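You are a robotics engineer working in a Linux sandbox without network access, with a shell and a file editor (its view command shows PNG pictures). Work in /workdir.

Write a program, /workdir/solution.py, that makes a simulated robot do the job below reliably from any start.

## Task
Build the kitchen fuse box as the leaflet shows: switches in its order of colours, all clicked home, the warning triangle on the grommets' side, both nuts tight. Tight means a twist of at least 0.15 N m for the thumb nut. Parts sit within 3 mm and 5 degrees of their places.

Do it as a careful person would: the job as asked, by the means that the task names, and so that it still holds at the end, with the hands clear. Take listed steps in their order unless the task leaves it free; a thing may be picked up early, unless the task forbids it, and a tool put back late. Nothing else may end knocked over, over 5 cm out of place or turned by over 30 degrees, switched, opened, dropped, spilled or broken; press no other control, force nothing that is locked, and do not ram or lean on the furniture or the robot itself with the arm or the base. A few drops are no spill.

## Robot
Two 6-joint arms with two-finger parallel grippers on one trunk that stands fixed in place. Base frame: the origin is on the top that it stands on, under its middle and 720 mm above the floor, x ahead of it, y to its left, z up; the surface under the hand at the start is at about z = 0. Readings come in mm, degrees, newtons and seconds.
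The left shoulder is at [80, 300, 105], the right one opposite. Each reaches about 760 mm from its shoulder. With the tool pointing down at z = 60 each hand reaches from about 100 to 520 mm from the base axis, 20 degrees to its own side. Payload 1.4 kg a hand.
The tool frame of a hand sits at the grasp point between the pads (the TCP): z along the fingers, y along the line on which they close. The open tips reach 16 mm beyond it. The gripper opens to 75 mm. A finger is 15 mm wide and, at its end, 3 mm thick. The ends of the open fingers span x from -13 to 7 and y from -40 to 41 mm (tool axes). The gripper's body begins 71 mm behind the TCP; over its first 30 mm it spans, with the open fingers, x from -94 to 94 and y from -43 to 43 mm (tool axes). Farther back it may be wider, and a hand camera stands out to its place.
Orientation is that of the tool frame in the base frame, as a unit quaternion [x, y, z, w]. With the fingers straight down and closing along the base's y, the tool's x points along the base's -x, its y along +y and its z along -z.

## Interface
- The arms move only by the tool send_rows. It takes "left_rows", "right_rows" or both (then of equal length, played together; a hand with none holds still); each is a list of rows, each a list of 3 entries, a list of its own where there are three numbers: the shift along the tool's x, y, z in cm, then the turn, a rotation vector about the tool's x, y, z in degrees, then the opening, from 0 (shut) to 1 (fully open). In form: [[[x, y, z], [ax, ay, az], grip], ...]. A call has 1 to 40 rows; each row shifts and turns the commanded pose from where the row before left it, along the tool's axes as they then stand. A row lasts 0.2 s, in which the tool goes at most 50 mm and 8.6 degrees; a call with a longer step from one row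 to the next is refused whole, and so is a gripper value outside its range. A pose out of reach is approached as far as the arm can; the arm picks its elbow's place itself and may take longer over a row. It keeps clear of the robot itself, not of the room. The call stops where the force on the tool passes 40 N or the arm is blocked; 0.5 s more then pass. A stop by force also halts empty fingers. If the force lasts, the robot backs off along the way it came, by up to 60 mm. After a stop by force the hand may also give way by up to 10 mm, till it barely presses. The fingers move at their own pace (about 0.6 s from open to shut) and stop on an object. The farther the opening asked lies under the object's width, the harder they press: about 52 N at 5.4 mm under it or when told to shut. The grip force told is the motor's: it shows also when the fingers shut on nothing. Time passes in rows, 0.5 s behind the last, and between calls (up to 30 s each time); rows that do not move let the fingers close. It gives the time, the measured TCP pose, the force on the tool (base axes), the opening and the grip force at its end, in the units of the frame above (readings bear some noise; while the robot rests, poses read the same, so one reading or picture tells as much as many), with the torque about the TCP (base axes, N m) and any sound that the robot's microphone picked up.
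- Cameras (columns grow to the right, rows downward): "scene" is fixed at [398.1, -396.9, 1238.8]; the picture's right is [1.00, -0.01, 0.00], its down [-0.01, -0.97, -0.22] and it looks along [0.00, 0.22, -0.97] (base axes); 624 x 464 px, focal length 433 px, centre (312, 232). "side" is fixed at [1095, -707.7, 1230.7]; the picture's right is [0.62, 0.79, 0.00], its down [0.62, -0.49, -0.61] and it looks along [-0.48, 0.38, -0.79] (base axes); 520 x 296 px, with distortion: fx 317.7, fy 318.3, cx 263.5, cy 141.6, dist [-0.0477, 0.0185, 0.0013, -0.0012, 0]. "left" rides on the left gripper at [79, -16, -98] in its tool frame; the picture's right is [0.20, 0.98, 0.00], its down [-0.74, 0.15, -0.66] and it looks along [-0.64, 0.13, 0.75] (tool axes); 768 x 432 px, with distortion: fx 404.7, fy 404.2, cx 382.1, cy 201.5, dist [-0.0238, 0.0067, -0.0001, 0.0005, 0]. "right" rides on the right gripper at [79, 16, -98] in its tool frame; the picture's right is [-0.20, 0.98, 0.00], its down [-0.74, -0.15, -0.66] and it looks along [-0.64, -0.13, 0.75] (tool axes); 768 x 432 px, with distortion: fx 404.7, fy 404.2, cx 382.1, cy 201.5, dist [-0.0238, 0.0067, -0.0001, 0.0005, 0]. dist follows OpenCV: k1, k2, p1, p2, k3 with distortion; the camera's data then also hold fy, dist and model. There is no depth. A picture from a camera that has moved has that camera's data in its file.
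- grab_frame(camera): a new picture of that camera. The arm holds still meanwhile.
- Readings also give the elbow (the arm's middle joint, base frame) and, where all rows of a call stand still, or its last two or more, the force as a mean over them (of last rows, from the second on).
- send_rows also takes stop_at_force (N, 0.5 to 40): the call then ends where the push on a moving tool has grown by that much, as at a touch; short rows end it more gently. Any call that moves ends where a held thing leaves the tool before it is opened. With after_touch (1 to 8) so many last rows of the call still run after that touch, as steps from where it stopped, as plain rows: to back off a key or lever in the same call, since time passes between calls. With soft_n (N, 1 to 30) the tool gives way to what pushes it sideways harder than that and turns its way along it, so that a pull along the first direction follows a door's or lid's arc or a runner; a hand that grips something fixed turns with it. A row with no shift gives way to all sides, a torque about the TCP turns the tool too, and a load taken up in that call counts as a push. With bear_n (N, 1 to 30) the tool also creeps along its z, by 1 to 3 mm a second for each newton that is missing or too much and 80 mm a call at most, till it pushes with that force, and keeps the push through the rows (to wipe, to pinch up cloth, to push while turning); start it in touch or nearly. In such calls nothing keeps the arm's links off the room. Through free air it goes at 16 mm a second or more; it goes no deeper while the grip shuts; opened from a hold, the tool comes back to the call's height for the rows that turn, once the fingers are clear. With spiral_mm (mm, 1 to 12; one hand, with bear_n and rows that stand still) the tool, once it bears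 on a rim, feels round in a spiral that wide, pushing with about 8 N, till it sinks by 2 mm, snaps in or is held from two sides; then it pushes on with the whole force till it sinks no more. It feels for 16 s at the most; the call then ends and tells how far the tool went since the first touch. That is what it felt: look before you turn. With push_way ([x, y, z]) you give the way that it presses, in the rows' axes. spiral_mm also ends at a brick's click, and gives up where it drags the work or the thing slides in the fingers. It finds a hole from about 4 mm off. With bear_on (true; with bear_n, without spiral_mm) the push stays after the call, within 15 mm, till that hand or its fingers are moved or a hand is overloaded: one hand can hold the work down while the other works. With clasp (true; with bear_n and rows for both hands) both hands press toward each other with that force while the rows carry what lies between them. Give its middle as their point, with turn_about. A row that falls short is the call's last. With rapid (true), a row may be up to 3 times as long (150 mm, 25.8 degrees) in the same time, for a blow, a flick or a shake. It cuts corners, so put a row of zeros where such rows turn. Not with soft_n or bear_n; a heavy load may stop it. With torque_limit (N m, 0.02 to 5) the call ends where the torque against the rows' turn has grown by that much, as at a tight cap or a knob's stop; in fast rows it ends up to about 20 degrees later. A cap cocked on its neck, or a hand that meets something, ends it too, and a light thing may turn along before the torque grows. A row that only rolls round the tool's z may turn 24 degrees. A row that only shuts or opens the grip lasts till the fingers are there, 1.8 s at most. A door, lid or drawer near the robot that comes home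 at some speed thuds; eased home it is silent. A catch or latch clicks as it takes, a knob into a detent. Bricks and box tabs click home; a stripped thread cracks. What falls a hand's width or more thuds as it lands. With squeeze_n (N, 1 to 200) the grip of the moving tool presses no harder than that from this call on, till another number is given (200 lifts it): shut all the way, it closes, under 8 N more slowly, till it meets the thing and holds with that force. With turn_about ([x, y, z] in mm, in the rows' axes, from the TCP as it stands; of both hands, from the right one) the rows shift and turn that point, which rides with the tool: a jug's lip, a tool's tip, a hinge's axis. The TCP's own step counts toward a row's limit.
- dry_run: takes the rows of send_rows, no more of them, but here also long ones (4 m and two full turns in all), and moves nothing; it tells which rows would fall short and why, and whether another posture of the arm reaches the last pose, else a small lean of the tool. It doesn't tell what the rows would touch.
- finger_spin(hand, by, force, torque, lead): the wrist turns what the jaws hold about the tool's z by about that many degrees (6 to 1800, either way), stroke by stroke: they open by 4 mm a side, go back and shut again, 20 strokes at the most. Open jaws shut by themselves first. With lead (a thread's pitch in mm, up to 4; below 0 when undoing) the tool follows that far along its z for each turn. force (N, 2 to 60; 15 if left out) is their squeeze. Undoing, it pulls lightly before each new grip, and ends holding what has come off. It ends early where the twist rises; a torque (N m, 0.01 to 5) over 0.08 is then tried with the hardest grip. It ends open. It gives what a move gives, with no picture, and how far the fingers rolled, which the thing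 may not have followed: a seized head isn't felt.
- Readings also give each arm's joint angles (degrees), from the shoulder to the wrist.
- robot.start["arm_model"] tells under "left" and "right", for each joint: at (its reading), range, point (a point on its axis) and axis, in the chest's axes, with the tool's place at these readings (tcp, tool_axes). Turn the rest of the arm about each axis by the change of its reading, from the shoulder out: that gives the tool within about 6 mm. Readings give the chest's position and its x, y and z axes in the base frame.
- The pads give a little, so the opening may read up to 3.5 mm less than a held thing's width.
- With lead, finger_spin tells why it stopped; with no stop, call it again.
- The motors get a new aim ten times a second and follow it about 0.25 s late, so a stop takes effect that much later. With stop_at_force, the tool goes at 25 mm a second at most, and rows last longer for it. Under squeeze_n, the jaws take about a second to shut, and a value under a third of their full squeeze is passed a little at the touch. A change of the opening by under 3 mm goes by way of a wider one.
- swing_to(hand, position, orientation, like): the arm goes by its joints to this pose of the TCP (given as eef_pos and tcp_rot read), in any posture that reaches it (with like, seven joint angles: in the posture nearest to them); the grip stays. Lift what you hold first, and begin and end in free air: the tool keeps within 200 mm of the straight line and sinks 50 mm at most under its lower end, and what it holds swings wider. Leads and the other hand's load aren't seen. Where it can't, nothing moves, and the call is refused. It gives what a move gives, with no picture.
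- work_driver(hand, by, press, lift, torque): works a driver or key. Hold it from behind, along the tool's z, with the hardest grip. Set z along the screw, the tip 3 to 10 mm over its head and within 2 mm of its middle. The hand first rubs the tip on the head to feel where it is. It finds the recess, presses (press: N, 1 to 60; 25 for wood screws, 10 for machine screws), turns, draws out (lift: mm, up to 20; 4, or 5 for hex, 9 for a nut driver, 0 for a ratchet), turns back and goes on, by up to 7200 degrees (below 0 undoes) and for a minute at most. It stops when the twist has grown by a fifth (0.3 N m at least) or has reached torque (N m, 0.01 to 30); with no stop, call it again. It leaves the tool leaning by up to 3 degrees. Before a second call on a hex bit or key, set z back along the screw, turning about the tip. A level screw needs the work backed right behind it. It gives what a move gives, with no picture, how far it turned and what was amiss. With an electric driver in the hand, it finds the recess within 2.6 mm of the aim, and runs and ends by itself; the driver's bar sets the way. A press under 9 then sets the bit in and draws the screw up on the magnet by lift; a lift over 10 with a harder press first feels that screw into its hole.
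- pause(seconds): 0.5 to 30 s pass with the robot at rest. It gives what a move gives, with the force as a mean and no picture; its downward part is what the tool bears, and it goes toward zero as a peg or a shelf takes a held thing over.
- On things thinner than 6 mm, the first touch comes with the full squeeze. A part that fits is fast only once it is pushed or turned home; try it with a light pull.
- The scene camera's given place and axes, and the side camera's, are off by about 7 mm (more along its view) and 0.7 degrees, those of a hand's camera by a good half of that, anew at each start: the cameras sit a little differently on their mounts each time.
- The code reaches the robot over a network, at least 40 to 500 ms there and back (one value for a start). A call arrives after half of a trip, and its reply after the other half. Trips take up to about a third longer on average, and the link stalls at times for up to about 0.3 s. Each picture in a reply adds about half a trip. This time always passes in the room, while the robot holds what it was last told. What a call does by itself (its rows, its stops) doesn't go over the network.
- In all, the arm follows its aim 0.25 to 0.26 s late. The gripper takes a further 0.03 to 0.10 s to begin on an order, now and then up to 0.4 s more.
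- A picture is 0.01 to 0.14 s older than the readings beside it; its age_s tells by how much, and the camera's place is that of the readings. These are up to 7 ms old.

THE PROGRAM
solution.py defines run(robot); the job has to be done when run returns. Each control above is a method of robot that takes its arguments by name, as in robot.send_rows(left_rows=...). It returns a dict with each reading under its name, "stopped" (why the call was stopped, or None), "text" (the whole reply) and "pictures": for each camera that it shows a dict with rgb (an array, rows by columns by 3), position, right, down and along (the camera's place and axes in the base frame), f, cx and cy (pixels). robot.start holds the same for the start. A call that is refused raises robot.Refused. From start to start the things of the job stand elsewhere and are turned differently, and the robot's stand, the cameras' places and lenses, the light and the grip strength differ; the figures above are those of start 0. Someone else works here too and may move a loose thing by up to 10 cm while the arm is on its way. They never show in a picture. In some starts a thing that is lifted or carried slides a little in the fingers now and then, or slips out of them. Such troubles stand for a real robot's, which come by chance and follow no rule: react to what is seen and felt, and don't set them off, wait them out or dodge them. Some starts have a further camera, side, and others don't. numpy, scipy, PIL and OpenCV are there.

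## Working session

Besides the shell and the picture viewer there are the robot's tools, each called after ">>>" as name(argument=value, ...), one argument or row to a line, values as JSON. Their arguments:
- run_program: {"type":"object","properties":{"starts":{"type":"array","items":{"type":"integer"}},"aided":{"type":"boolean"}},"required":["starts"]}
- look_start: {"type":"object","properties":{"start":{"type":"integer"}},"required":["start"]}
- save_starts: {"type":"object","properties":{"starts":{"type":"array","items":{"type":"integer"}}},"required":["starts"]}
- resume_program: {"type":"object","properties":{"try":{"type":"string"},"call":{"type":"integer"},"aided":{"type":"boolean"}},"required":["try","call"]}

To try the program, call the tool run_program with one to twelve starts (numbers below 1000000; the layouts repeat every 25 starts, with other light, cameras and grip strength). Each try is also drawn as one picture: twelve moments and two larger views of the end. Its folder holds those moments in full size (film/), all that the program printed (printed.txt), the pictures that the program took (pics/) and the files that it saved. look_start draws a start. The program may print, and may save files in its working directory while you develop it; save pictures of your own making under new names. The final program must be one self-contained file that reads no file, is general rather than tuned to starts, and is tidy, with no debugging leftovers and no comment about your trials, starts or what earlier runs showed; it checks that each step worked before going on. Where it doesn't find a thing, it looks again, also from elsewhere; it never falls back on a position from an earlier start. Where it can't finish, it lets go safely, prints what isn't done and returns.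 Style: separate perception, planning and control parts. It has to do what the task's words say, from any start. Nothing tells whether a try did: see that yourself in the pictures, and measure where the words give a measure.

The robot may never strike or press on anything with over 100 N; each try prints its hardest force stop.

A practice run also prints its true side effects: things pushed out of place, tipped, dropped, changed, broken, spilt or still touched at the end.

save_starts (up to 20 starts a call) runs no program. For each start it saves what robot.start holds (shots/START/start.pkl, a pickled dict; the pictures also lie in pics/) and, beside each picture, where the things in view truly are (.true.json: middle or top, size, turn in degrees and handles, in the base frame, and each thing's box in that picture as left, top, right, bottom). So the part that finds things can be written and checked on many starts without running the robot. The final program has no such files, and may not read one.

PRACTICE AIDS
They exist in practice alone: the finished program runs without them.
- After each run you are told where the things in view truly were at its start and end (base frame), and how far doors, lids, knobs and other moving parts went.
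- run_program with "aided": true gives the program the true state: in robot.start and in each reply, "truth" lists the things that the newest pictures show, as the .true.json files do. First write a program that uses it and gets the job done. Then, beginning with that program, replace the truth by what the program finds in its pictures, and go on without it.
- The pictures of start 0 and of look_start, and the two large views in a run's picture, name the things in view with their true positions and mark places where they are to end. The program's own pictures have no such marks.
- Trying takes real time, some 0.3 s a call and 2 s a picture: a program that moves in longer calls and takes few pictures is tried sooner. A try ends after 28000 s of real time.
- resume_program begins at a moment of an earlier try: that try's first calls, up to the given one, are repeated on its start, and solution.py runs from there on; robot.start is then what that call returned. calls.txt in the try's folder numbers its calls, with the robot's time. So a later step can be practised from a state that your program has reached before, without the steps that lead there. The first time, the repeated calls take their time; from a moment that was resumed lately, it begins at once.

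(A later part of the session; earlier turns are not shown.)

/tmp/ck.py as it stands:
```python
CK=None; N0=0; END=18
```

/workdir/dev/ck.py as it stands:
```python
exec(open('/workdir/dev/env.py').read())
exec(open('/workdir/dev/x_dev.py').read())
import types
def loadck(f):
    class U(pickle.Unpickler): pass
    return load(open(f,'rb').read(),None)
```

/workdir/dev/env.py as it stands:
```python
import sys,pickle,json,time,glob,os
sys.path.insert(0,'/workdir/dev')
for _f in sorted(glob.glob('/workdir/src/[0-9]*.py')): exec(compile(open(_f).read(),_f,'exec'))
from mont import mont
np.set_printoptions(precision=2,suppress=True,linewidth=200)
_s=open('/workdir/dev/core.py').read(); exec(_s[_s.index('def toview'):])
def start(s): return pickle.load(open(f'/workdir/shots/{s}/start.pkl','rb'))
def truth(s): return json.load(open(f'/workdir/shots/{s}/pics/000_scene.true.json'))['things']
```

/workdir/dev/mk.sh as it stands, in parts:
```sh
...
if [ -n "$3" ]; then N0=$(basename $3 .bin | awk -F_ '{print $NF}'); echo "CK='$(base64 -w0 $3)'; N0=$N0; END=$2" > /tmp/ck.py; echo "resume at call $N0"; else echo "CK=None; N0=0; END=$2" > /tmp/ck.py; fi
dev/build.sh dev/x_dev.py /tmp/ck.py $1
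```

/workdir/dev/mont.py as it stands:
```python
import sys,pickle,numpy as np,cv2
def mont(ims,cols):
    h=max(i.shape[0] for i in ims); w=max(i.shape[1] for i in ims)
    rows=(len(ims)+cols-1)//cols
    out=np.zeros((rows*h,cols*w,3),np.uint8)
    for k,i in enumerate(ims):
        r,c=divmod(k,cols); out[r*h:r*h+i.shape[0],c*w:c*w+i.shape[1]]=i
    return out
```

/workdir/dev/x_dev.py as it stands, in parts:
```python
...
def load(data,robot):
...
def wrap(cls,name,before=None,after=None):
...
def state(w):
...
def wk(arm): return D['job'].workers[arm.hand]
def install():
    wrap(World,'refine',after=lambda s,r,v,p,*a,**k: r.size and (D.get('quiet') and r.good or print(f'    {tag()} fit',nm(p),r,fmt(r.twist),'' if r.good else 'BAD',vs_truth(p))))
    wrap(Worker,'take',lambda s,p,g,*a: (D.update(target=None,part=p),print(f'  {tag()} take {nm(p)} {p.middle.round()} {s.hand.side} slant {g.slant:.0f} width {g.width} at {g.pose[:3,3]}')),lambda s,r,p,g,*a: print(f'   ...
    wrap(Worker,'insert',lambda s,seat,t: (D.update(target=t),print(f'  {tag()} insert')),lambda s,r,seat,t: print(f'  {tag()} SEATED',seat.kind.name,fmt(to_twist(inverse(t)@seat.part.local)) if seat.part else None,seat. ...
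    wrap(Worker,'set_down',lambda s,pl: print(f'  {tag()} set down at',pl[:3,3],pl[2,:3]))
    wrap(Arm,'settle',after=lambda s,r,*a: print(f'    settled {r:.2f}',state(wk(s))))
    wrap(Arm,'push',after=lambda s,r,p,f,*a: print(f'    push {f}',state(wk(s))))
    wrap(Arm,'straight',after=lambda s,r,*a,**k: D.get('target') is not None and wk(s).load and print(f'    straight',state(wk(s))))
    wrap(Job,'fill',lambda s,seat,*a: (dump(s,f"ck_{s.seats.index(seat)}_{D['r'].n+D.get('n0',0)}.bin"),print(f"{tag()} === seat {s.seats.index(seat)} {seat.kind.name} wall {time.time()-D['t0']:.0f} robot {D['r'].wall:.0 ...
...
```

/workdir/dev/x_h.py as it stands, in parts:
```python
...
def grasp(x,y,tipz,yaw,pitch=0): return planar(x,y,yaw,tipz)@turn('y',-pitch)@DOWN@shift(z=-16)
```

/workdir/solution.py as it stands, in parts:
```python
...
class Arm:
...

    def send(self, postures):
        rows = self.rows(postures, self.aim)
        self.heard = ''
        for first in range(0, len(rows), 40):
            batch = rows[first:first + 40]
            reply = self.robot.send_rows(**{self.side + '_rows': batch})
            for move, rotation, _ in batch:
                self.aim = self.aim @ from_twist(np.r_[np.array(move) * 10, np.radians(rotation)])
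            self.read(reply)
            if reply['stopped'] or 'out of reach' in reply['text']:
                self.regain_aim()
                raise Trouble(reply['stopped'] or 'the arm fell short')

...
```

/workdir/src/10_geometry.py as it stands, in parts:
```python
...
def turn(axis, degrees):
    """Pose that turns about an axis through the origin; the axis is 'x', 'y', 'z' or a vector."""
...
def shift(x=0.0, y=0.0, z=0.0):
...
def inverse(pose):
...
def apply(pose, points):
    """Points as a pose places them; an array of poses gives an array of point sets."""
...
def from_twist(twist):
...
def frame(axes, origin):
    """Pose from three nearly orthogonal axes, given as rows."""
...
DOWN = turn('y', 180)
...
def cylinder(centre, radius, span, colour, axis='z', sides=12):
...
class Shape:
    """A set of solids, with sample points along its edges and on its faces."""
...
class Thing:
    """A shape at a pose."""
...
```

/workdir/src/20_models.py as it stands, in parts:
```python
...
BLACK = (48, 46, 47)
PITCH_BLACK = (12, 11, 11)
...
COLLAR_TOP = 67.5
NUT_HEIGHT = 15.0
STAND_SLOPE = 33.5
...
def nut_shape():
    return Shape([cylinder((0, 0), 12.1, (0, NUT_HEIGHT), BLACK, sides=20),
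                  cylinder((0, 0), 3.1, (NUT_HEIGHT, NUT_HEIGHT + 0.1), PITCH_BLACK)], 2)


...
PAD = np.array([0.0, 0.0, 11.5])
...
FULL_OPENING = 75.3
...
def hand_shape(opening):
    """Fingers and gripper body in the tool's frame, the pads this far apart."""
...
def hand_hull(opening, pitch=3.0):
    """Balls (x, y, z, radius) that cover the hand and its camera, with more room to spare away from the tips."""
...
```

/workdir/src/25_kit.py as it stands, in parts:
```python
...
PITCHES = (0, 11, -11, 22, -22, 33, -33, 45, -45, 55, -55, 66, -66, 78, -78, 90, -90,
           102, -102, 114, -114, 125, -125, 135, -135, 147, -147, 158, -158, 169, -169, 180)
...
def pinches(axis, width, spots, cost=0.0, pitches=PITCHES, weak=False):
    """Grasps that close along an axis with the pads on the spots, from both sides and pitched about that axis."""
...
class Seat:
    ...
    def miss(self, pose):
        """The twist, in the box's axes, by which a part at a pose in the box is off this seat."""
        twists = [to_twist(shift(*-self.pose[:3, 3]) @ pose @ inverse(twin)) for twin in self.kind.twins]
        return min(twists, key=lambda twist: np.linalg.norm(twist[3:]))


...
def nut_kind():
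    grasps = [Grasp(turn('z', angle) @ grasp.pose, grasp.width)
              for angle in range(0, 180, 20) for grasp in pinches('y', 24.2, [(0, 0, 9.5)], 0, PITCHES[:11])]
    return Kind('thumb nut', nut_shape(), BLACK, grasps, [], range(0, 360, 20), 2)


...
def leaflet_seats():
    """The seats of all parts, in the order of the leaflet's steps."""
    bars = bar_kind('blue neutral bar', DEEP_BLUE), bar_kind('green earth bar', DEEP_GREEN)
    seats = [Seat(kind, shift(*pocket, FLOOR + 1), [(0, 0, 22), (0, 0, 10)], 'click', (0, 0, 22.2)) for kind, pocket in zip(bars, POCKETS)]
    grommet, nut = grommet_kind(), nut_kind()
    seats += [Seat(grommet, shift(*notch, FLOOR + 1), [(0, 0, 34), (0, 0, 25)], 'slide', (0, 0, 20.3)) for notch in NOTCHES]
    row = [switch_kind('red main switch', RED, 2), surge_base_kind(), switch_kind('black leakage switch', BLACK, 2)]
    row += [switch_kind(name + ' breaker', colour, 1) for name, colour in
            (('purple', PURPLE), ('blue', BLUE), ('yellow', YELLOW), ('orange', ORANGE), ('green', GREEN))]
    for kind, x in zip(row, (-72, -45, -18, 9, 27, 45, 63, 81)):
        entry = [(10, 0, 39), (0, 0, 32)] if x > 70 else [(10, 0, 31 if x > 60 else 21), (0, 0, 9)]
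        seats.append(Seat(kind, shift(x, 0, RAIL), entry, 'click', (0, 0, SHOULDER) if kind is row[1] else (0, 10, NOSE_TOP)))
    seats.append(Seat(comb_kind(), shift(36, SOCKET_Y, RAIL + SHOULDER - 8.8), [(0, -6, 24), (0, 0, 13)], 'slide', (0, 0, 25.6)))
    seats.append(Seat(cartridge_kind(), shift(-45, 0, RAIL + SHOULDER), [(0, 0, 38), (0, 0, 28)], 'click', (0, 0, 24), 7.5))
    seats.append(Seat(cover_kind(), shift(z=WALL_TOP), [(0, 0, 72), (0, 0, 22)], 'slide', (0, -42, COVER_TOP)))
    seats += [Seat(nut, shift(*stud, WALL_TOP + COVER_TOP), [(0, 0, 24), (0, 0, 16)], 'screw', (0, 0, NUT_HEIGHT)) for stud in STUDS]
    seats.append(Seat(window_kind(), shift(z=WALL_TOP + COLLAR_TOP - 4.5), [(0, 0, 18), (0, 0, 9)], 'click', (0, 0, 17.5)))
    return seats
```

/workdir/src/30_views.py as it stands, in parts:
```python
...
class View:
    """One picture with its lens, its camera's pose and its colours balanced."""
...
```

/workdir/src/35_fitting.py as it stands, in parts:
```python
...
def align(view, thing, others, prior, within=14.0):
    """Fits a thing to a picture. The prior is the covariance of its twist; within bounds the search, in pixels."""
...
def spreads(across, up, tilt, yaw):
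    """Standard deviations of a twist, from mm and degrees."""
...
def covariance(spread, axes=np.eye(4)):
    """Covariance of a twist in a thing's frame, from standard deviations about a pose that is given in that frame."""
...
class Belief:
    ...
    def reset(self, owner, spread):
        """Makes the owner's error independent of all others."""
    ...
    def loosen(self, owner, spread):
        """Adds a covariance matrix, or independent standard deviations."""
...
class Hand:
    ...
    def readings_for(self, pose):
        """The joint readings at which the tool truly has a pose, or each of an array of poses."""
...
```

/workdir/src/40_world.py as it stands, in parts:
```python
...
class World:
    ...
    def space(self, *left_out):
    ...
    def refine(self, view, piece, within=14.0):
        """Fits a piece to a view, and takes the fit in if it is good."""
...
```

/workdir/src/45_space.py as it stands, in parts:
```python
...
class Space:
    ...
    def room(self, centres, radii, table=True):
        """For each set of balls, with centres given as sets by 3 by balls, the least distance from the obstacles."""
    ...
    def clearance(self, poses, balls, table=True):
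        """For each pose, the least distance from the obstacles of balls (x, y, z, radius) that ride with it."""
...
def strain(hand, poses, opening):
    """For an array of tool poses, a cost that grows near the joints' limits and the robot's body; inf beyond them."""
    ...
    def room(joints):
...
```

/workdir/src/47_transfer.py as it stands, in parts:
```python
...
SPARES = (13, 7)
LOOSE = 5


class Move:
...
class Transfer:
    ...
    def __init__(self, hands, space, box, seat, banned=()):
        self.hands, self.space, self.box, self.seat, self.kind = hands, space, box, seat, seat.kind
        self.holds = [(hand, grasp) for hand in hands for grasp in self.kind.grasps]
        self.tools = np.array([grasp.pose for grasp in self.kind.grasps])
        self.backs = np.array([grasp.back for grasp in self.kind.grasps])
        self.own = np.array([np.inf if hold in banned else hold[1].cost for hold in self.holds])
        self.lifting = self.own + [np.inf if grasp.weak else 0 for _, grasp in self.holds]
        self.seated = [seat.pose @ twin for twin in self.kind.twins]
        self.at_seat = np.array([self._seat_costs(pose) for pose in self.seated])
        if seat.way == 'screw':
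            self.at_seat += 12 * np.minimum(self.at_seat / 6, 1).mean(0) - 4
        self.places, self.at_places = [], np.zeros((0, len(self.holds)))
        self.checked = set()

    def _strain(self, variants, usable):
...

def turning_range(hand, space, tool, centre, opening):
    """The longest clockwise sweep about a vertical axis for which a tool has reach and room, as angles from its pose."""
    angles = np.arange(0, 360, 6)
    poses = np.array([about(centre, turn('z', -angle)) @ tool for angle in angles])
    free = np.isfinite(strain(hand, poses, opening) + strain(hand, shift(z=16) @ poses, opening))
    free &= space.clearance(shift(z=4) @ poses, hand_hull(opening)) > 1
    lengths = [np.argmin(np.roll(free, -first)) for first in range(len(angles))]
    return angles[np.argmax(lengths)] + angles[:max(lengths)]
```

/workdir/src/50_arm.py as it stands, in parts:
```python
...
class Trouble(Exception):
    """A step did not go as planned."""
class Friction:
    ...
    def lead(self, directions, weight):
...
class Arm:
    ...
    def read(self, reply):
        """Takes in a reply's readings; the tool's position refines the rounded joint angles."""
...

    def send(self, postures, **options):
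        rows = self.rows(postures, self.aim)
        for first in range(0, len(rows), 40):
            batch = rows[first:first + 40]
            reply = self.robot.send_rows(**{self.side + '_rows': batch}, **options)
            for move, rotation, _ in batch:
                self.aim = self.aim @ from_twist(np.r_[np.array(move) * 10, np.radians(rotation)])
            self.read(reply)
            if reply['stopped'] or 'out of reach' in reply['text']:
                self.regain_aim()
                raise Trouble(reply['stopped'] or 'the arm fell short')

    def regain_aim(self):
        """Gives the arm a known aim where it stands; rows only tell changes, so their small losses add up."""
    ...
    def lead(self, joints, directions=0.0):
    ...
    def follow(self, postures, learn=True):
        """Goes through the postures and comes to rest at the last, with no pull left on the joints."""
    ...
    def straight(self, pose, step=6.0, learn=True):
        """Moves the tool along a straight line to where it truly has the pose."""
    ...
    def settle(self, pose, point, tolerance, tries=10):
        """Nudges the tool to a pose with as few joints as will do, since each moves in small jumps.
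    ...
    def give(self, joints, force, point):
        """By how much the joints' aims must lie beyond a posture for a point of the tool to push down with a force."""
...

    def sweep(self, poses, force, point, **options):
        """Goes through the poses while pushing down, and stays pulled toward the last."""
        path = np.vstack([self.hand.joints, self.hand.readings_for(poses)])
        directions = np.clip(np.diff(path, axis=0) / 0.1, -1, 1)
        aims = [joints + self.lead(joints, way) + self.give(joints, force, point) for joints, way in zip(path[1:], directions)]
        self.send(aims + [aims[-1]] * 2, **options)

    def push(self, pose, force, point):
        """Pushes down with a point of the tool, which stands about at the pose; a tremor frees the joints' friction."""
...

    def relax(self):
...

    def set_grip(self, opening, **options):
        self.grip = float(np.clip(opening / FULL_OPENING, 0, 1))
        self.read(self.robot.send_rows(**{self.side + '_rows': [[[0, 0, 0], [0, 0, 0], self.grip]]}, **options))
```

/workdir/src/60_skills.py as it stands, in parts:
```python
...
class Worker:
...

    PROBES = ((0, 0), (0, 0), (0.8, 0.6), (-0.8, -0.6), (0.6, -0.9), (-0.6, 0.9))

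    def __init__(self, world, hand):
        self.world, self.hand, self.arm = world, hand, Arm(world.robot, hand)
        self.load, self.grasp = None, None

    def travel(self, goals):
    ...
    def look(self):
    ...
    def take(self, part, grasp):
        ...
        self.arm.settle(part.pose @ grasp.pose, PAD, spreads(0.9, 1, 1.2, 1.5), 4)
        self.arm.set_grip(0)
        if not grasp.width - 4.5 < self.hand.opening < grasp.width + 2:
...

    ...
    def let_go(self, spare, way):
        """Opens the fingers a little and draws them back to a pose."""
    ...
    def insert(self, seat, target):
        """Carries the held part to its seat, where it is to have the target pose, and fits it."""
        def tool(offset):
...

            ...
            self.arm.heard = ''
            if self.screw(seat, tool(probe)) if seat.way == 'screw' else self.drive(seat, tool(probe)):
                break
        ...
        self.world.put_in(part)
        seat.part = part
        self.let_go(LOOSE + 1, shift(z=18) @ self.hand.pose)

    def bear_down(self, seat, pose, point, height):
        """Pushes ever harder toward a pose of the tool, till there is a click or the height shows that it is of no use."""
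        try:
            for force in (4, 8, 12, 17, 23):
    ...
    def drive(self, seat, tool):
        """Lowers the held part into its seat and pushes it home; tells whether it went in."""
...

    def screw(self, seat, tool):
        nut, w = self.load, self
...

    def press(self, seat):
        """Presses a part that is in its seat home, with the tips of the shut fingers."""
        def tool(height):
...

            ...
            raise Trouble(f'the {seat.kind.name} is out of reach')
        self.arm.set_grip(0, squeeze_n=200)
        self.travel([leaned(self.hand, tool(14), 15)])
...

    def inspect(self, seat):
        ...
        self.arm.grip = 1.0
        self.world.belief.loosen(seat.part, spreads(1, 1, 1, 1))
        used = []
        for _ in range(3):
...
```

```bash
cd /workdir; cut -c1-200 runs/022_start0/printed.txt | grep -v "fit box\|gripped\|settled" | sed -n '1,95p'; ls runs/022_start0/pics | grep -v json | tr '\n' ' '
```

```text
[0 t=0] === seat 15 thumb nut wall 1 robot 0
  [0 t=0] take thumb nut [ 185. -523.    8.] right slant 11 width 24.2 at [-1.68  1.41 20.79]
    [3 t=1255] fit thumb nut edges 0.57 of 88, colours 0.70 [-1.61 -1.43  0.59 -0.1   0.01 -0.89]  est-true [-1.3  0.2 -1.3] yaw -74.4 tilt 0
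    [6 t=1260] fit thumb nut edges 0.58 of 86, colours 0.70 [0.07 0.27 0.55 0.1  0.   1.15]  est-true [-1.3  0.6 -1.2] yaw -73.3 tilt 0
  [12 t=1270] width 23.5
  [12 t=1270] insert
    straight [13 t=1272] off [ 426.85 -208.59  -77.16   -0.29   -0.04 -147.52] F [-0.2, -1.3, -0.6] w 23.5 
    [16 t=1281] fit thumb nut edges 0.69 of 67, colours 0.88 [ 1.07 -1.01 -0.87 -0.78 -1.15  0.1 ]  est-true [-2.3  0.2 -0.2] yaw -72.8 tilt 2
    straight [17 t=1284] off [-0.21 -0.68 15.43 -0.33 -0.01  0.11] F [-2.3, -1.2, -1.9] w 23.5 
    [18 t=1284] fit thumb nut edges 0.69 of 66, colours 0.89 [ 0.39 -0.57 -0.55 -0.42 -0.14  0.19]  est-true [-2.9  0.  -0.9] yaw -72.6 tilt 1
range [  0   6  12  18  24  30  36  42  48  54  60  66  72  78  84  90  96 102 108 114 120 126 132 138 144]
    straight [21 t=1289] off [-1.38  0.01  9.09 -0.07  0.38  0.16] F [0.8, 0.6, 0.1] w 23.5 
    push 3 [22 t=1291] off [-1.14 -0.33  8.69 -0.19  0.35  0.13] F [0.4, 0.2, 1.3] w 23.5 
    [23 t=1291] fit thumb nut edges 0.76 of 60, colours 0.91 [ 1.68 -2.3  -2.16 -1.77 -0.8   0.3 ]  est-true [-2.8  2.9 -3.3] yaw -71.4 tilt 1
on tip [23 t=1291] off [-3.97 -0.51  6.56  0.13  2.27  0.43] F [0.4, 0.2, 1.3] w 23.5  h 6.56 M [-0.03, 0.01, 0.02] j6 -75.4 lag [ 0.07  0.45  0.49 -0.16  0.13  0.16] 51.6
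stroke [24 t=1298] off [   4.67    2.83    5.26    3.28    0.85 -143.68] F [7.2, 3.8, 6.0] w 23.5  h 5.26 M [-0.05, 0.2, 0.06] j6 64.2 lag [-0.4  -0.87  1.36  1.4   0.61  0.98] 52.0
    [26 t=1299] fit thumb nut edges 0.82 of 58, colours 0.92 [ 1.23 -1.56 -1.69 -0.9  -0.58 -0.16]  est-true [ 1.6 -5.3 -5.1] yaw -70.6 tilt 0
relaxed [26 t=1299] off [   4.86    4.1     3.76    4.47    1.33 -143.77] F [-0.9, -0.6, -1.8] w 23.5  h 3.76 M [-0.05, 0.18, 0.04] j6 64.3 lag [-0.08 -0.37 -0.15  0.02  0.07 -0.07] 52.1
    push -5 [27 t=1301] off [   3.84    3.66    3.98    4.21    1.42 -143.7 ] F [3.2, 2.3, -4.0] w 23.5 
pull [27 t=1301] off [   3.84    3.66    3.98    4.21    1.42 -143.7 ] F [3.2, 2.3, -4.0] w 23.5  h 3.98 M [-0.16, 0.2, 0.03] j6 64.3 lag [ 0.   -1.43 -0.77 -0.23 -0.52  0.09] 52.0
    [28 t=1301] fit thumb nut edges 0.85 of 58, colours 0.93 [ 0.46 -0.61 -0.72 -0.29 -0.34 -0.14]  est-true [ 1.6 -4.8 -5.5] yaw -70.7 tilt 0
pull seen [28 t=1301] off [   4.44    4.18    3.3     4.71    1.75 -143.82] F [3.2, 2.3, -4.0] w 23.5  h 3.3 M [-0.16, 0.2, 0.03] j6 64.3 lag [ 0.   -1.43 -0.77 -0.23 -0.52  0.09] 52.0
    push 0 [29 t=1303] off [   5.02    4.4     2.87    4.73    1.61 -143.81] F [2.3, 0.3, 1.7] w 23.5 
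    [34 t=1313] fit thumb nut edges 0.22 of 86, colours 0.53 [-3.61  1.15  0.81  0.6   0.29 -0.18] BAD est-true [ 2.1 -5.5 -5.8] yaw -70.7 tilt 0
NUT 0 [ 5.17  4.72  3.08  2.57 -2.91 -7.87]
stroke [37 t=1324] off  F [-5.0, -3.3, -0.1] w 24.1  h 3.08 M [0.07, 0.02, 0.08] j6 64.6 lag [-0.22  1.63 -1.    1.36  0.38  0.93] 15.2
relaxed [38 t=1325] off  F [-1.4, -0.8, 0.3] w 24.1  h 3.08 M [0.04, 0.05, 0.0] j6 64.6 lag [-0.1  -0.16 -0.37  0.18 -0.02  0.01] 15.0
    [42 t=1334] fit thumb nut edges 0.19 of 86, colours 0.51 [-3.19  0.73 -0.01  0.42 -0.31 -0.23] BAD est-true [ 2.1 -5.5 -4.8] yaw 73.3 tilt 0
NUT 1 [ 5.17  4.72  3.08  2.57 -2.91 -7.87]
stroke [45 t=1347] off  F [-6.3, -2.7, 0.3] w 23.9  h 3.08 M [0.05, 0.03, 0.06] j6 64.2 lag [-0.23  1.7  -1.09  1.49  0.38  1.33] 14.4
relaxed [46 t=1348] off  F [-0.4, -0.3, 0.1] w 23.9  h 3.08 M [-0.03, 0.0, 0.03] j6 64.3 lag [-0.11 -0.21 -0.3   0.1  -0.02 -0.08] 14.4
    [50 t=1357] fit thumb nut edges 0.22 of 86, colours 0.56 [-3.32  0.92  0.76 -0.01  0.31 -0.12] BAD est-true [ 2.1 -5.5 -4.8] yaw 36.3 tilt 0
NUT 2 [ 5.17  4.72  3.08  2.57 -2.91 -7.87]
stroke [53 t=1369] off  F [-6.0, -4.0, -0.7] w 23.7  h 3.08 M [0.13, -0.01, 0.08] j6 64.4 lag [-0.29  1.51 -0.95  1.33  0.36  1.12] 15.5
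relaxed [54 t=1370] off  F [0.1, -0.4, 0.9] w 23.7  h 3.08 M [0.14, -0.04, 0.0] j6 64.5 lag [-0.08 -0.18 -0.41  0.17  0.07 -0.08] 14.5
    [58 t=1379] fit thumb nut edges 0.23 of 86, colours 0.56 [-3.57  0.61  0.62 -0.21  0.31 -0.17] BAD est-true [ 2.1 -5.5 -3.8] yaw -1.7 tilt 0
NUT 3 [ 5.17  4.72  3.08  2.57 -2.91 -7.87]
stroke [61 t=1392] off  F [-6.2, -3.9, 0.2] w 23.8  h 3.08 M [0.04, -0.04, 0.06] j6 64.5 lag [-0.21  1.59 -1.09  1.4   0.37  1.03] 14.5
relaxed [62 t=1393] off  F [-2.5, -1.9, 0.4] w 23.8  h 3.08 M [0.08, -0.05, 0.06] j6 64.6 lag [-0.06 -0.17 -0.37  0.21  0.06 -0.08] 15.1
    [66 t=1402] fit thumb nut edges 0.24 of 86, colours 0.56 [-3.59  1.12  0.23 -0.25  0.58 -0.19] BAD est-true [ 2.1 -5.5 -3.8] yaw -36.7 tilt 0
NUT 4 [ 5.17  4.72  3.08  2.57 -2.91 -7.87]
stroke [70 t=1414] off  F [-4.4, -3.1, -1.5] w 24.3  h 3.08 M [0.08, -0.06, 0.07] j6 64.2 lag [-0.27  1.44 -0.87  1.28  0.36  1.33] 15.0
relaxed [71 t=1415] off  F [-2.1, -0.4, 0.4] w 24.3  h 3.08 M [0.0, -0.01, 0.03] j6 64.3 lag [-0.09 -0.18 -0.42  0.24 -0.02 -0.09] 15.5
    [75 t=1424] fit thumb nut edges 0.24 of 86, colours 0.56 [-4.08  1.16  0.1  -0.47  0.78 -0.24] BAD est-true [ 2.1 -5.5 -3.8] yaw -74.7 tilt 0
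NUT 5 [ 5.17  4.72  3.08  2.57 -2.91 -7.87]
stroke [78 t=1437] off  F [-5.1, -3.1, -0.6] w 24.1  h 3.08 M [0.15, -0.11, 0.05] j6 64.6 lag [-0.26  1.41 -0.79  1.18  0.35  0.93] 15.3
relaxed [79 t=1438] off  F [-2.0, -0.7, -0.7] w 24.1  h 3.08 M [0.07, -0.05, 0.04] j6 64.6 lag [-0.15 -0.18 -0.38  0.1   0.    0.02] 14.4
    [83 t=1447] fit thumb nut edges 0.24 of 86, colours 0.57 [-3.53  0.56  0.1   0.03  0.55 -0.26] BAD est-true [ 2.1 -5.5 -2.8] yaw 69.3 tilt 0
NUT 6 [ 5.17  4.72  3.08  2.57 -2.91 -7.87]
stroke [86 t=1458] off  F [-6.3, -3.4, -0.1] w 23.6  h 3.08 M [0.04, 0.0, 0.08] j6 64.5 lag [-0.23  1.59 -0.96  1.32  0.38  1.02] 15.6
relaxed [87 t=1459] off  F [-1.9, -0.1, 0.5] w 23.6  h 3.08 M [-0.03, -0.02, 0.03] j6 64.5 lag [-0.04 -0.21 -0.4   0.2   0.06  0.02] 15.9
    [91 t=1468] fit thumb nut edges 0.70 of 86, colours 0.87 [-3.51  2.24  4.94  1.35  0.18 -0.13]  est-true [-0.7 -4.2  0.9] yaw 32.1 tilt 0
NUT 7 [ 3.69  1.82  6.66  2.29 -1.76 -8.04]
stroke [94 t=1480] off  F [-4.5, -2.9, -0.8] w 23.5  h 6.66 M [0.02, -0.04, 0.1] j6 64.3 lag [-0.03  1.62 -1.01  1.59  0.26  1.27] 15.3
relaxed [95 t=1481] off  F [-1.0, -1.5, 0.4] w 23.5  h 6.66 M [-0.05, 0.02, -0.02] j6 64.3 lag [-0.07 -0.2  -0.35  0.15 -0.03  0.01] 15.6
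    [99 t=1490] fit thumb nut edges 0.74 of 86, colours 0.86 [-0.56  0.63  0.05  1.27  0.44 -0.3 ]  est-true [-1.1 -4.   1.9] yaw -5.2 tilt 0
NUT 8 [ 3.32  1.43  6.67  1.76 -0.59 -8.34]
stroke [102 t=1501] off  F [-4.6, -3.2, 0.6] w 23.6  h 6.67 M [0.02, 0.03, 0.05] j6 64.3 lag [-0.17  1.88 -1.49  1.91  0.24  1.25] 14.3
relaxed [103 t=1502] off  F [-0.3, 0.7, 0.7] w 23.6  h 6.67 M [-0.08, 0.0, 0.03] j6 64.3 lag [ 0.05 -0.13 -0.47  0.25  0.06  0.01] 14.8
    [107 t=1511] fit thumb nut edges 0.74 of 86, colours 0.87 [-0.62  0.57 -0.28  0.5   0.34 -0.31]  est-true [-1.5 -3.7  1.7] yaw -40.5 tilt 0
NUT 9 [ 2.94  1.01  6.45  1.42 -0.14 -8.64]
stroke [110 t=1524] off  F [-4.4, -4.0, -0.5] w 24.0  h 6.45 M [0.09, 0.02, 0.1] j6 64.4 lag [-0.17  1.47 -1.02  1.44  0.24  1.15] 14.9
relaxed [111 t=1525] off  F [-1.1, 0.3, 0.5] w 24.0  h 6.45 M [0.02, 0.03, 0.03] j6 64.5 lag [-0.06 -0.17 -0.43  0.26 -0.03 -0.09] 14.6
    [115 t=1534] fit thumb nut edges 0.74 of 86, colours 0.87 [ 0.18  0.26 -0.04  0.26 -0.05 -0.19]  est-true [-1.4 -3.5  1.6] yaw -75.7 tilt 0
NUT 10 [ 2.77  1.13  6.41  1.43  0.11 -8.83]
stroke [120 t=1548] off  F [-4.6, -2.7, 0.6] w 24.1  h 6.41 M [0.08, 0.0, 0.07] j6 64.4 lag [-0.19  1.53 -0.95  1.32  0.58  1.14] 14.8
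relaxed [121 t=1549] off  F [-2.1, -0.5, 0.3] w 24.1  h 6.41 M [0.01, 0.01, 0.02] j6 64.4 lag [-0.03 -0.15 -0.44  0.19  0.05  0.02] 15.3
    [125 t=1557] fit thumb nut edges 0.74 of 86, colours 0.87 [ 0.06  0.02 -0.72  0.16  0.21 -0.19]  est-true [-1.2 -3.5  2.1] yaw 67.1 tilt 0
NUT 11 [ 2.74  1.23  5.84  1.23  0.26 -9.01]
stroke [129 t=1570] off  F [-6.2, -4.3, 0.1] w 23.8  h 5.84 M [0.04, -0.07, 0.1] j6 64.5 lag [-0.18  1.41 -0.89  1.27  0.37  1.04] 15.3
relaxed [130 t=1571] off  F [-1.6, -0.8, -0.2] w 23.8  h 5.84 M [0.0, 0.0, 0.0] j6 64.5 lag [-0.13 -0.2  -0.39  0.2  -0.05  0.02] 15.6
    [134 t=1580] fit thumb nut edges 0.75 of 86, colours 0.87 [-0.16  0.15 -0.26  0.17  0.   -0.16]  est-true [-1.3 -3.5  1.9] yaw 27.0 tilt 0
NUT 12 [ 2.63  1.14  5.64  1.23  0.43 -9.17]
stroke [137 t=1591] off  F [-5.9, -4.4, -0.3] w 23.9  h 5.64 M [0.02, 0.09, 0.06] j6 64.2 lag [-0.19  1.52 -0.95  1.41  0.36  1.35] 14.5
relaxed [138 t=1592] off  F [0.1, 1.4, -0.4] w 23.9  h 5.64 M [-0.07, 0.18, 0.0] j6 64.2 lag [ 0.01 -0.17 -0.37  0.21  0.08  0.02] 15.1
    [142 t=1601] fit thumb nut edges 0.75 of 86, colours 0.86 [-0.24 -0.19 -0.52 -0.    0.13 -0.15]  est-true [-1.4 -3.6  2.5] yaw -9.2 tilt 0
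NUT 13 [ 2.75  1.01  5.24  1.13  0.43 -9.31]
stroke [146 t=1613] off  F [-5.0, -3.3, -0.2] w 23.9  h 5.24 M [0.02, 0.01, 0.07] j6 64.3 lag [-0.23  1.61 -0.91  1.34  0.49  1.24] 15.1
relaxed [147 t=1614] off  F [-1.2, -0.9, 0.3] w 23.9  h 5.24 M [0.13, -0.07, -0.01] j6 64.4 lag [-0.08 -0.16 -0.46  0.21  0.03 -0.08] 14.9
    [151 t=1623] fit thumb nut edges 0.74 of 86, colours 0.87 [ 0.07 -0.22 -0.17  0.1   0.1  -0.08]  est-true [-1.4 -3.7  2.3] yaw -46.2 tilt 0
NUT 14 [ 2.9   1.08  5.11  1.03  0.53 -9.38]
stroke [156 t=1638] off  F [-5.9, -4.4, -0.6] w 23.9  h 5.11 M [0.14, -0.05, 0.24] j6 63.5 lag [-0.2   1.62 -1.11  1.57  0.57  2.05] 16.5
relaxed [157 t=1638] off  F [0.0, -0.5, 0.0] w 23.9  h 5.11 M [-0.02, 0.08, 0.06] j6 63.5 lag [-0.15 -0.18 -0.44  0.25 -0.04  0.01] 16.0
    [161 t=1647] fit thumb nut edges 0.73 of 86, colours 0.87 [ 0.01  0.4  -0.3   0.13  0.43 -0.18]  est-true [-1.2 -3.5  2.1] yaw -13.4 tilt 0
NUT 15 [ 2.61  1.13  4.88  0.6   0.61 -9.56]
stroke [164 t=1659] off  F [-5.5, -4.4, -0.2] w 23.7  h 4.88 M [0.08, -0.03, 0.25] j6 63.3 lag [-0.3   1.52 -1.1   1.67  0.15  2.24] 14.2
relaxed [165 t=1660] off  F [-0.7, -1.0, -0.4] w 23.7  h 4.88 M [0.01, 0.07, 0.03] j6 63.4 lag [-0.07 -0.17 -0.42  0.25  0.07 -0.07] 14.3
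    [169 t=1669] fit thumb nut edges 0.73 of 86, colours 0.88 [-0.19  0.76 -0.38  0.12  0.06 -0.17]  est-true [-1.4 -2.9  1.8] yaw -12.6 tilt 0
NUT 16 [ 2.07  1.01  4.58  0.55  0.7  -9.74]
stroke [172 t=1682] off  F [-6.3, -4.4, -0.7] w 23.7  h 4.58 M [0.15, -0.15, 0.27] j6 63.2 lag [-0.26  1.69 -1.38  1.94  0.13  2.35] 15.3
relaxed [173 t=1683] off  F [-1.7, -0.7, -0.3] w 23.7  h 4.58 M [0.03, 0.08, 0.06] j6 63.3 lag [-0.04 -0.2  -0.34  0.18 -0.04 -0.08] 15.8
    [177 t=1692] fit thumb nut edges 0.73 of 86, colours 0.86 [-0.3  -0.36  0.52 -0.12 -0.06 -0.09]  est-true [-1.6 -3.2  2.2] yaw -11.7 tilt 0
NUT 17 [ 2.33  0.76  5.    0.62  0.61 -9.82]
stroke [181 t=1704] off  F [-3.0, -3.1, -0.2] w 23.8  h 5.0 M [0.12, -0.02, 0.3] j6 63.1 lag [-0.29  1.32 -0.78  1.46  0.27  2.45] 14.2
relaxed [182 t=1706] off  F [-0.4, -1.4, 0.4] w 23.8  h 5.0 M [0.13, -0.04, 0.06] j6 63.2 lag [-0.13 -0.2  -0.38  0.12 -0.05 -0.08] 15.6
658_right.png 661_right.png 664_right.png 674_right.png 676_right.png 681_right.png 684_right.png 686_right.png 693_right.png 701_right.png 709_right.png 717_right.png 726_right.png 735_right.png 743_right.png 752_right.png 760_right.png 768_right.png 776_right.png 787_right.png 796_right.png 804_right.png 814_right.png 824_right.png 832_right.png 840_right.png 850_right.png 858_right.png 867_right.png 876_right.png 887_right.png 
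```

```bash
cd /workdir; export OMP_NUM_THREADS=1; python3 - <<'E'
import cv2,numpy as np,sys
sys.path.insert(0,'dev')
from mont import mont
ims=[]
for f in ('runs/022_start0/pics/664_right','runs/022_start0/pics/676_right','runs/022_start0/pics/693_right','runs/022_start0/pics/887_right'):
    im=cv2.imread(f+'.png')[::-1,::-1]; ims.append(im)
im=cv2.imread('runs/020_start0/pics/580_left.png')[::-1,::-1]
ims.append(cv2.resize(im[230:338,460:652],None,fx=4,fy=4,interpolation=cv2.INTER_CUBIC))
im=cv2.imread('runs/020_start0/pics/662_right.png')[::-1,::-1]
ims.append((255*(cv2.resize(im[200:308,480:672],None,fx=4,fy=4,interpolation=cv2.INTER_CUBIC)/255)**0.6).astype(np.uint8))
cv2.imwrite('view/a.png',mont([np.ascontiguousarray(i) for i in ims],2))
E
```

```text
(no output)
```

View /workdir/view/a.png

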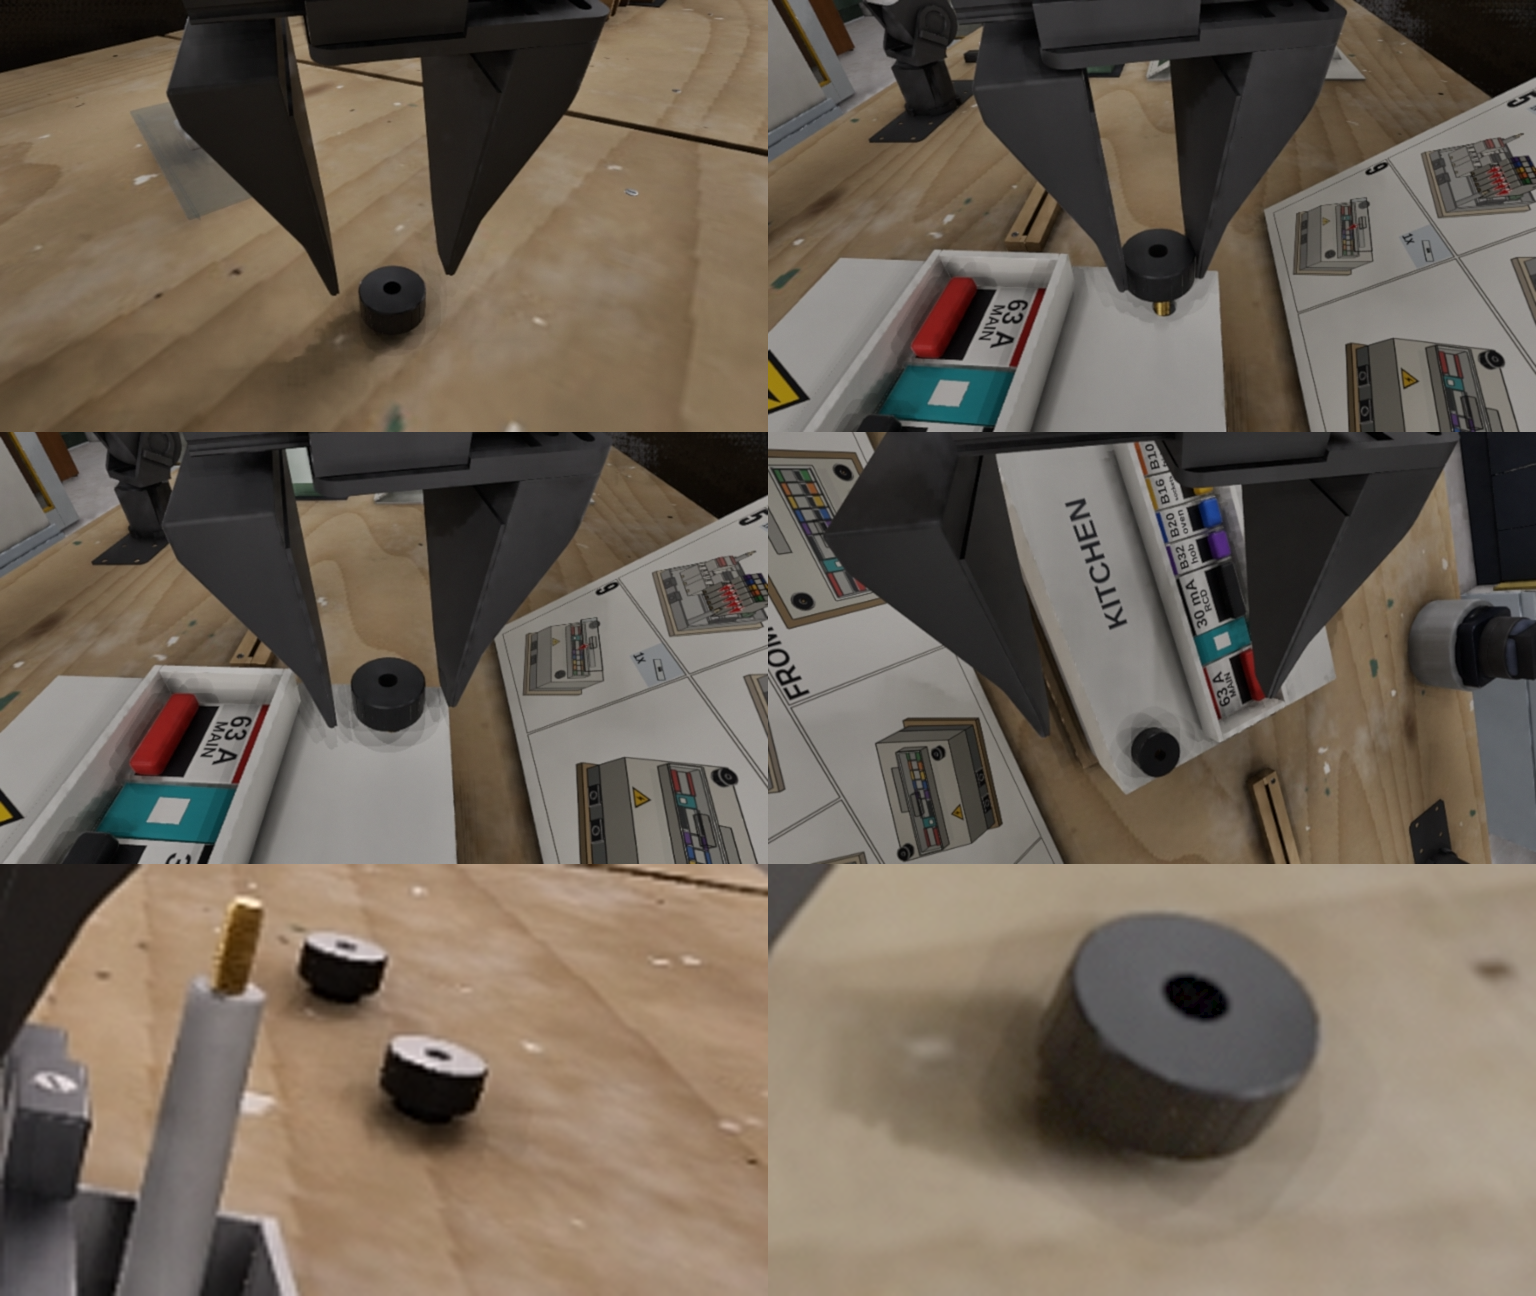

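```bash
cd /workdir; export OMP_NUM_THREADS=1 OPENBLAS_NUM_THREADS=1; cat > /tmp/a.py <<'E'
exec(open('/workdir/dev/ck.py').read())
job=loadck('/workdir/runs/020_start0/ck_15_594.bin'); w=job.world; h=w.hands[1]
lens=start(0)['pictures']['right']
for n,op in ((693,38),(768,38),(850,38),(676,23.5),(681,23.5),(684,23.5)):
    pic=dict(lens,rgb=cv2.imread(f'/workdir/runs/022_start0/pics/{n}_right.png')[:,:,::-1])
    v=View(pic); T=shift(0,0,300)@DOWN; v.pose=T@h.camera.local
    out=[]
    for H in (10,11,11.5,12,12.5,13,14,15):
        sh=Shape([cylinder((0,0),12,(18-H,18),BLACK,sides=20),cylinder((0,0),3.1,(18,18.1),PITCH_BLACK)],2)
        pose=T@shift(*PAD)@turn('y',11)@DOWN@shift(z=-9)
        best=None
        for tilt in (11,-11):
          pose=T@shift(*PAD)@turn('y',tilt)@DOWN@shift(z=-9)
          for k in range(3):
            f=align(v,Thing(sh,pose),[Thing(hand_shape(op),T)],covariance(spreads(3,3,4,.1))); pose=pose@from_twist(f.twist)
          if best is None or f.support>best[0]: best=(f.support,(inverse(T)@pose@shift(z=18))[:3,3])
        out.append(f'{H}: {best[0]:.2f}')
        if H==12: o=best[1]
    print(n,out,o)
E
python3 /tmp/a.py
```

```text
693 ['10: 0.74', '11: 0.77', '11.5: 0.75', '12: 0.72', '12.5: 0.71', '13: 0.68', '14: 0.64', '15: 0.62'] [-0.97  0.6   4.07]
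768 ['10: 0.75', '11: 0.75', '11.5: 0.73', '12: 0.71', '12.5: 0.69', '13: 0.67', '14: 0.61', '15: 0.60'] [ 0.07 -0.02 11.07]
850 ['10: 0.74', '11: 0.74', '11.5: 0.73', '12: 0.72', '12.5: 0.69', '13: 0.66', '14: 0.59', '15: 0.58'] [-0.14 -0.26 11.49]
676 ['10: 0.80', '11: 0.82', '11.5: 0.84', '12: 0.83', '12.5: 0.81', '13: 0.83', '14: 0.79', '15: 0.78'] [-1.3  -0.14  6.16]
681 ['10: 0.74', '11: 0.80', '11.5: 0.81', '12: 0.81', '12.5: 0.81', '13: 0.83', '14: 0.78', '15: 0.76'] [-1.16 -0.09  5.94]
684 ['10: 0.54', '11: 0.55', '11.5: 0.57', '12: 0.58', '12.5: 0.57', '13: 0.55', '14: 0.53', '15: 0.50'] [-0.61 -0.02  5.27]
```

```bash
cd /workdir; python3 - <<'E'
def sub(f,a,b,n=1):
    s=open(f).read(); assert a in s,(f,a); open(f,'w').write(s.replace(a,b) if n==0 else s.replace(a,b,n))
sub('src/20_models.py','NUT_HEIGHT = 15.0','NUT_HEIGHT = 18.0')
sub('src/20_models.py','Shape([cylinder((0, 0), 12.1, (0, NUT_HEIGHT), BLACK, sides=20),','Shape([cylinder((0, 0), 12, (6.8, NUT_HEIGHT), BLACK, sides=20), cylinder((0, 0), 8, (0, 6.8), BLACK),')
sub('src/25_kit.py',"pinches('y', 24.2, [(0, 0, 9.5)], 0, PITCHES[:11])]","pinches('y', 24, [(0, 0, 11)], 0, PITCHES[:11])]")
sub('src/25_kit.py',"'screw', (0, 0, NUT_HEIGHT))","'screw', (0, 0, NUT_HEIGHT), 9)")
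sub('src/25_kit.py',"[(0, 0, 24), (0, 0, 16)], 'screw'","[(0, 0, 22), (0, 0, 16)], 'screw'")
sub('src/25_kit.py','''        return min(twists, key=lambda twist: np.linalg.norm(twist[3:]))
''','''        return min(twists, key=lambda twist: np.linalg.norm(twist[3:])) * [1, 1, 1, 1, 1, self.way != 'screw']
''')
s=open('src/47_transfer.py').read()
a=s.index('def turning_range')
s=s[:a]+'''def stroke(hand, space, nut, grip):
    """Poses of the tool along the longest clockwise sweep about a nut's axis for which it has reach and room.

    The grip is the tool's pose in the nut's frame.
    """
    poses = np.array([nut @ turn('z', -angle) @ grip for angle in range(0, 360, 8)])
    free = np.isfinite(strain(hand, poses, NUT_OPENING) + strain(hand, shift(z=12) @ poses, NUT_OPENING))
    free &= space.clearance(shift(z=3) @ poses, hand_hull(NUT_OPENING)) > 1
    lengths = [np.argmin(np.roll(free, -first)) for first in range(len(poses))]
    return np.roll(poses, -np.argmax(lengths), 0)[:max(lengths)]
'''
s=s.replace('LOOSE = 5\n','LOOSE = 5\nNUT_OPENING = 38\n')
open('src/47_transfer.py','w').write(s)

s=open('src/50_arm.py').read()
a=s.index('    def sweep('); b=s.index('    def push(')
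s=s[:a]+'''    def sweep(self, poses, force, point):
        """Rolls through the poses while pushing down; gives the twist that the wrist meets at the end, in N m."""
        path = np.vstack([self.hand.joints, self.hand.readings_for(poses)])
        directions = np.clip(np.diff(path, axis=0) / 0.1, -1, 1)
        aims = [joints + self.lead(joints, way) + self.give(joints, force, point) for joints, way in zip(path[1:], directions)]
        self.send(aims + [aims[-1]] * 2)
        twist = np.radians(path[-1] - self.hand.joints)[5] * self.STIFFNESS[5]
        self.relax()
        return twist

'''+s[b:]
s=s.replace("def send(self, postures, **options):","def send(self, postures):").replace("{self.side + '_rows': batch}, **options)","{self.side + '_rows': batch})")
s=s.replace('''    def set_grip(self, opening, **options):
        self.grip = float(np.clip(opening / FULL_OPENING, 0, 1))
        self.read(self.robot.send_rows(**{self.side + '_rows': [[[0, 0, 0], [0, 0, 0], self.grip]]}, **options))''','''    def set_grip(self, opening, squeeze=200):
        self.grip = float(np.clip(opening / FULL_OPENING, 0, 1))
        self.read(self.robot.send_rows(**{self.side + '_rows': [[[0, 0, 0], [0, 0, 0], self.grip]]}, squeeze_n=squeeze))''')
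open('src/50_arm.py','w').write(s)

s=open('src/60_skills.py').read()
a=s.index('    def screw(self'); b=s.index('    def press(self')
s=s[:a]+'''    def nut_stroke(self, seat, grip):
        """The tool's poses for a stroke on a nut at the height of its seat."""
        others = [part for part in (self.load, seat.part) if part]
        poses = stroke(self.hand, self.world.space(*others), self.world.box.pose @ seat.pose, grip)
        if len(poses) < 5:
            raise Trouble('there is no room to turn the nut')
        return poses

    def start_thread(self, seat, tool):
        """Sets the held nut on its stud and gives it a first turn; tells whether a light pull finds it fast."""
        nut, point = self.load, self.load.local[:3, 3]
        self.arm.straight(shift(z=5) @ tool, 2.5, False)
        self.arm.push(shift(z=self.height(seat, nut) - 1) @ tool, 3, point)
        height = self.height(seat, nut)
        if height > seat.catch:
            return False
        poses = self.nut_stroke(seat, inverse(nut.local))
        self.arm.sweep(shift(z=height - 0.5) @ poses, 3, point)
        before = self.hand.pose
        self.arm.push(shift(z=3) @ before, -4, point)
        fast = self.hand.pose[2, 3] - before[2, 3] < 3.5
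        self.arm.push(before, 0, point)
        if not fast:
            self.arm.follow(self.hand.readings_for(shift(z=height + 3) @ poses[::-1]), False)
        return fast

    def tighten(self, seat, grasp):
        """Turns a nut down stroke by stroke, from its side; the fingers' squeeze is such that they slip once it is tight."""
        nut, poses, slipped = seat.part, self.nut_stroke(seat, grasp.pose), 0
        for count in range(3200 // (8 * len(poses)) + 3):
            level = shift(z=max(self.height(seat, nut), 0))
            self.arm.set_grip(NUT_OPENING)
            self.arm.follow(self.hand.readings_for(np.vstack([shift(z=2) @ level @ poses[::-1], level @ poses[:1]])), False)
            self.arm.regain_aim()
            if slipped == 2 or count % 3 == 0:
                self.world.belief.loosen(nut, np.r_[0.3, 0.3, 1.5, 0, 0, 0])
                if not self.world.refine(self.look(), nut).good:
                    raise Trouble('the nut is not on its stud')
                poses = self.nut_stroke(seat, grasp.pose)
            if slipped == 2:
                seat.home = True
                return self.arm.straight(shift(z=22) @ self.hand.pose, learn=False)
            self.arm.settle(level @ poses[0], PAD, spreads(1.8, 2, 3, 6), 2)
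            self.arm.set_grip(0, self.NUT_SQUEEZE)
            slipped = slipped + 1 if self.arm.sweep(level @ poses, 1, PAD) > self.TIGHT else 0
        raise Trouble('the nut does not get tight')

'''+s[b:]
s=s.replace('''        if seat.way == 'screw':
            centre = apply(self.world.box.pose, seat.pose[:3, 3])
            target = target @ turn('z', -turning_range(self.hand, self.world.space(part), tool(np.eye(4)), centre, 38)[1])
            D['target'] = target
''','''        if seat.way == 'screw':
            target = inverse(self.world.box.pose) @ self.nut_stroke(seat, inverse(part.local))[1] @ part.local
''')
s=s.replace("if self.screw(seat, tool(probe)) if seat.way == 'screw' else self.drive(seat, tool(probe)):","if (self.start_thread if seat.way == 'screw' else self.drive)(seat, tool(probe)):")
s=s.replace('''        seat.part = part
        self.let_go(LOOSE + 1, shift(z=18) @ self.hand.pose)
''','''        seat.part = part
        if seat.way == 'screw':
            grasp, self.load, self.grasp = self.grasp, None, None
            return self.tighten(seat, grasp)
        self.let_go(LOOSE + 1, shift(z=18) @ self.hand.pose)
''')
s=s.replace("self.arm.set_grip(0, squeeze_n=200)","self.arm.set_grip(0)")
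s=s.replace('''(-0.6, 0.9))
''','''(-0.6, 0.9))
    NUT_SQUEEZE = 24
    TIGHT = 0.21
''')
s=s.replace('''        self.world.belief.loosen(seat.part, spreads(1, 1, 1, 1))
''','''        if seat.home:
            seat.part.local = shift(*-seat.miss(seat.part.local)[:3]) @ seat.part.local
        self.world.belief.reset(seat.part, spreads(1.5, 1.5, 1.5, 1.5))
''')
open('src/60_skills.py','w').write(s)
sub('dev/x_dev.py',"    wrap(Arm,'straight'","""    wrap(Arm,'sweep',after=lambda s,r,p,*a: print(f'    sweep {len(p)*8} twist {r:.2f}',state(wk(s))))
    wrap(Arm,'straight'""")
E
dev/mk.sh dev/x3.py 18 runs/020_start0/ck_15_594.bin
```

```text
resume at call 594
2298 solution.py
```

>>> resume_program(
  try="020_start0",
  call=594,
  aided=true,
)

```text
start 0: the simulator could not run this start; take another
```

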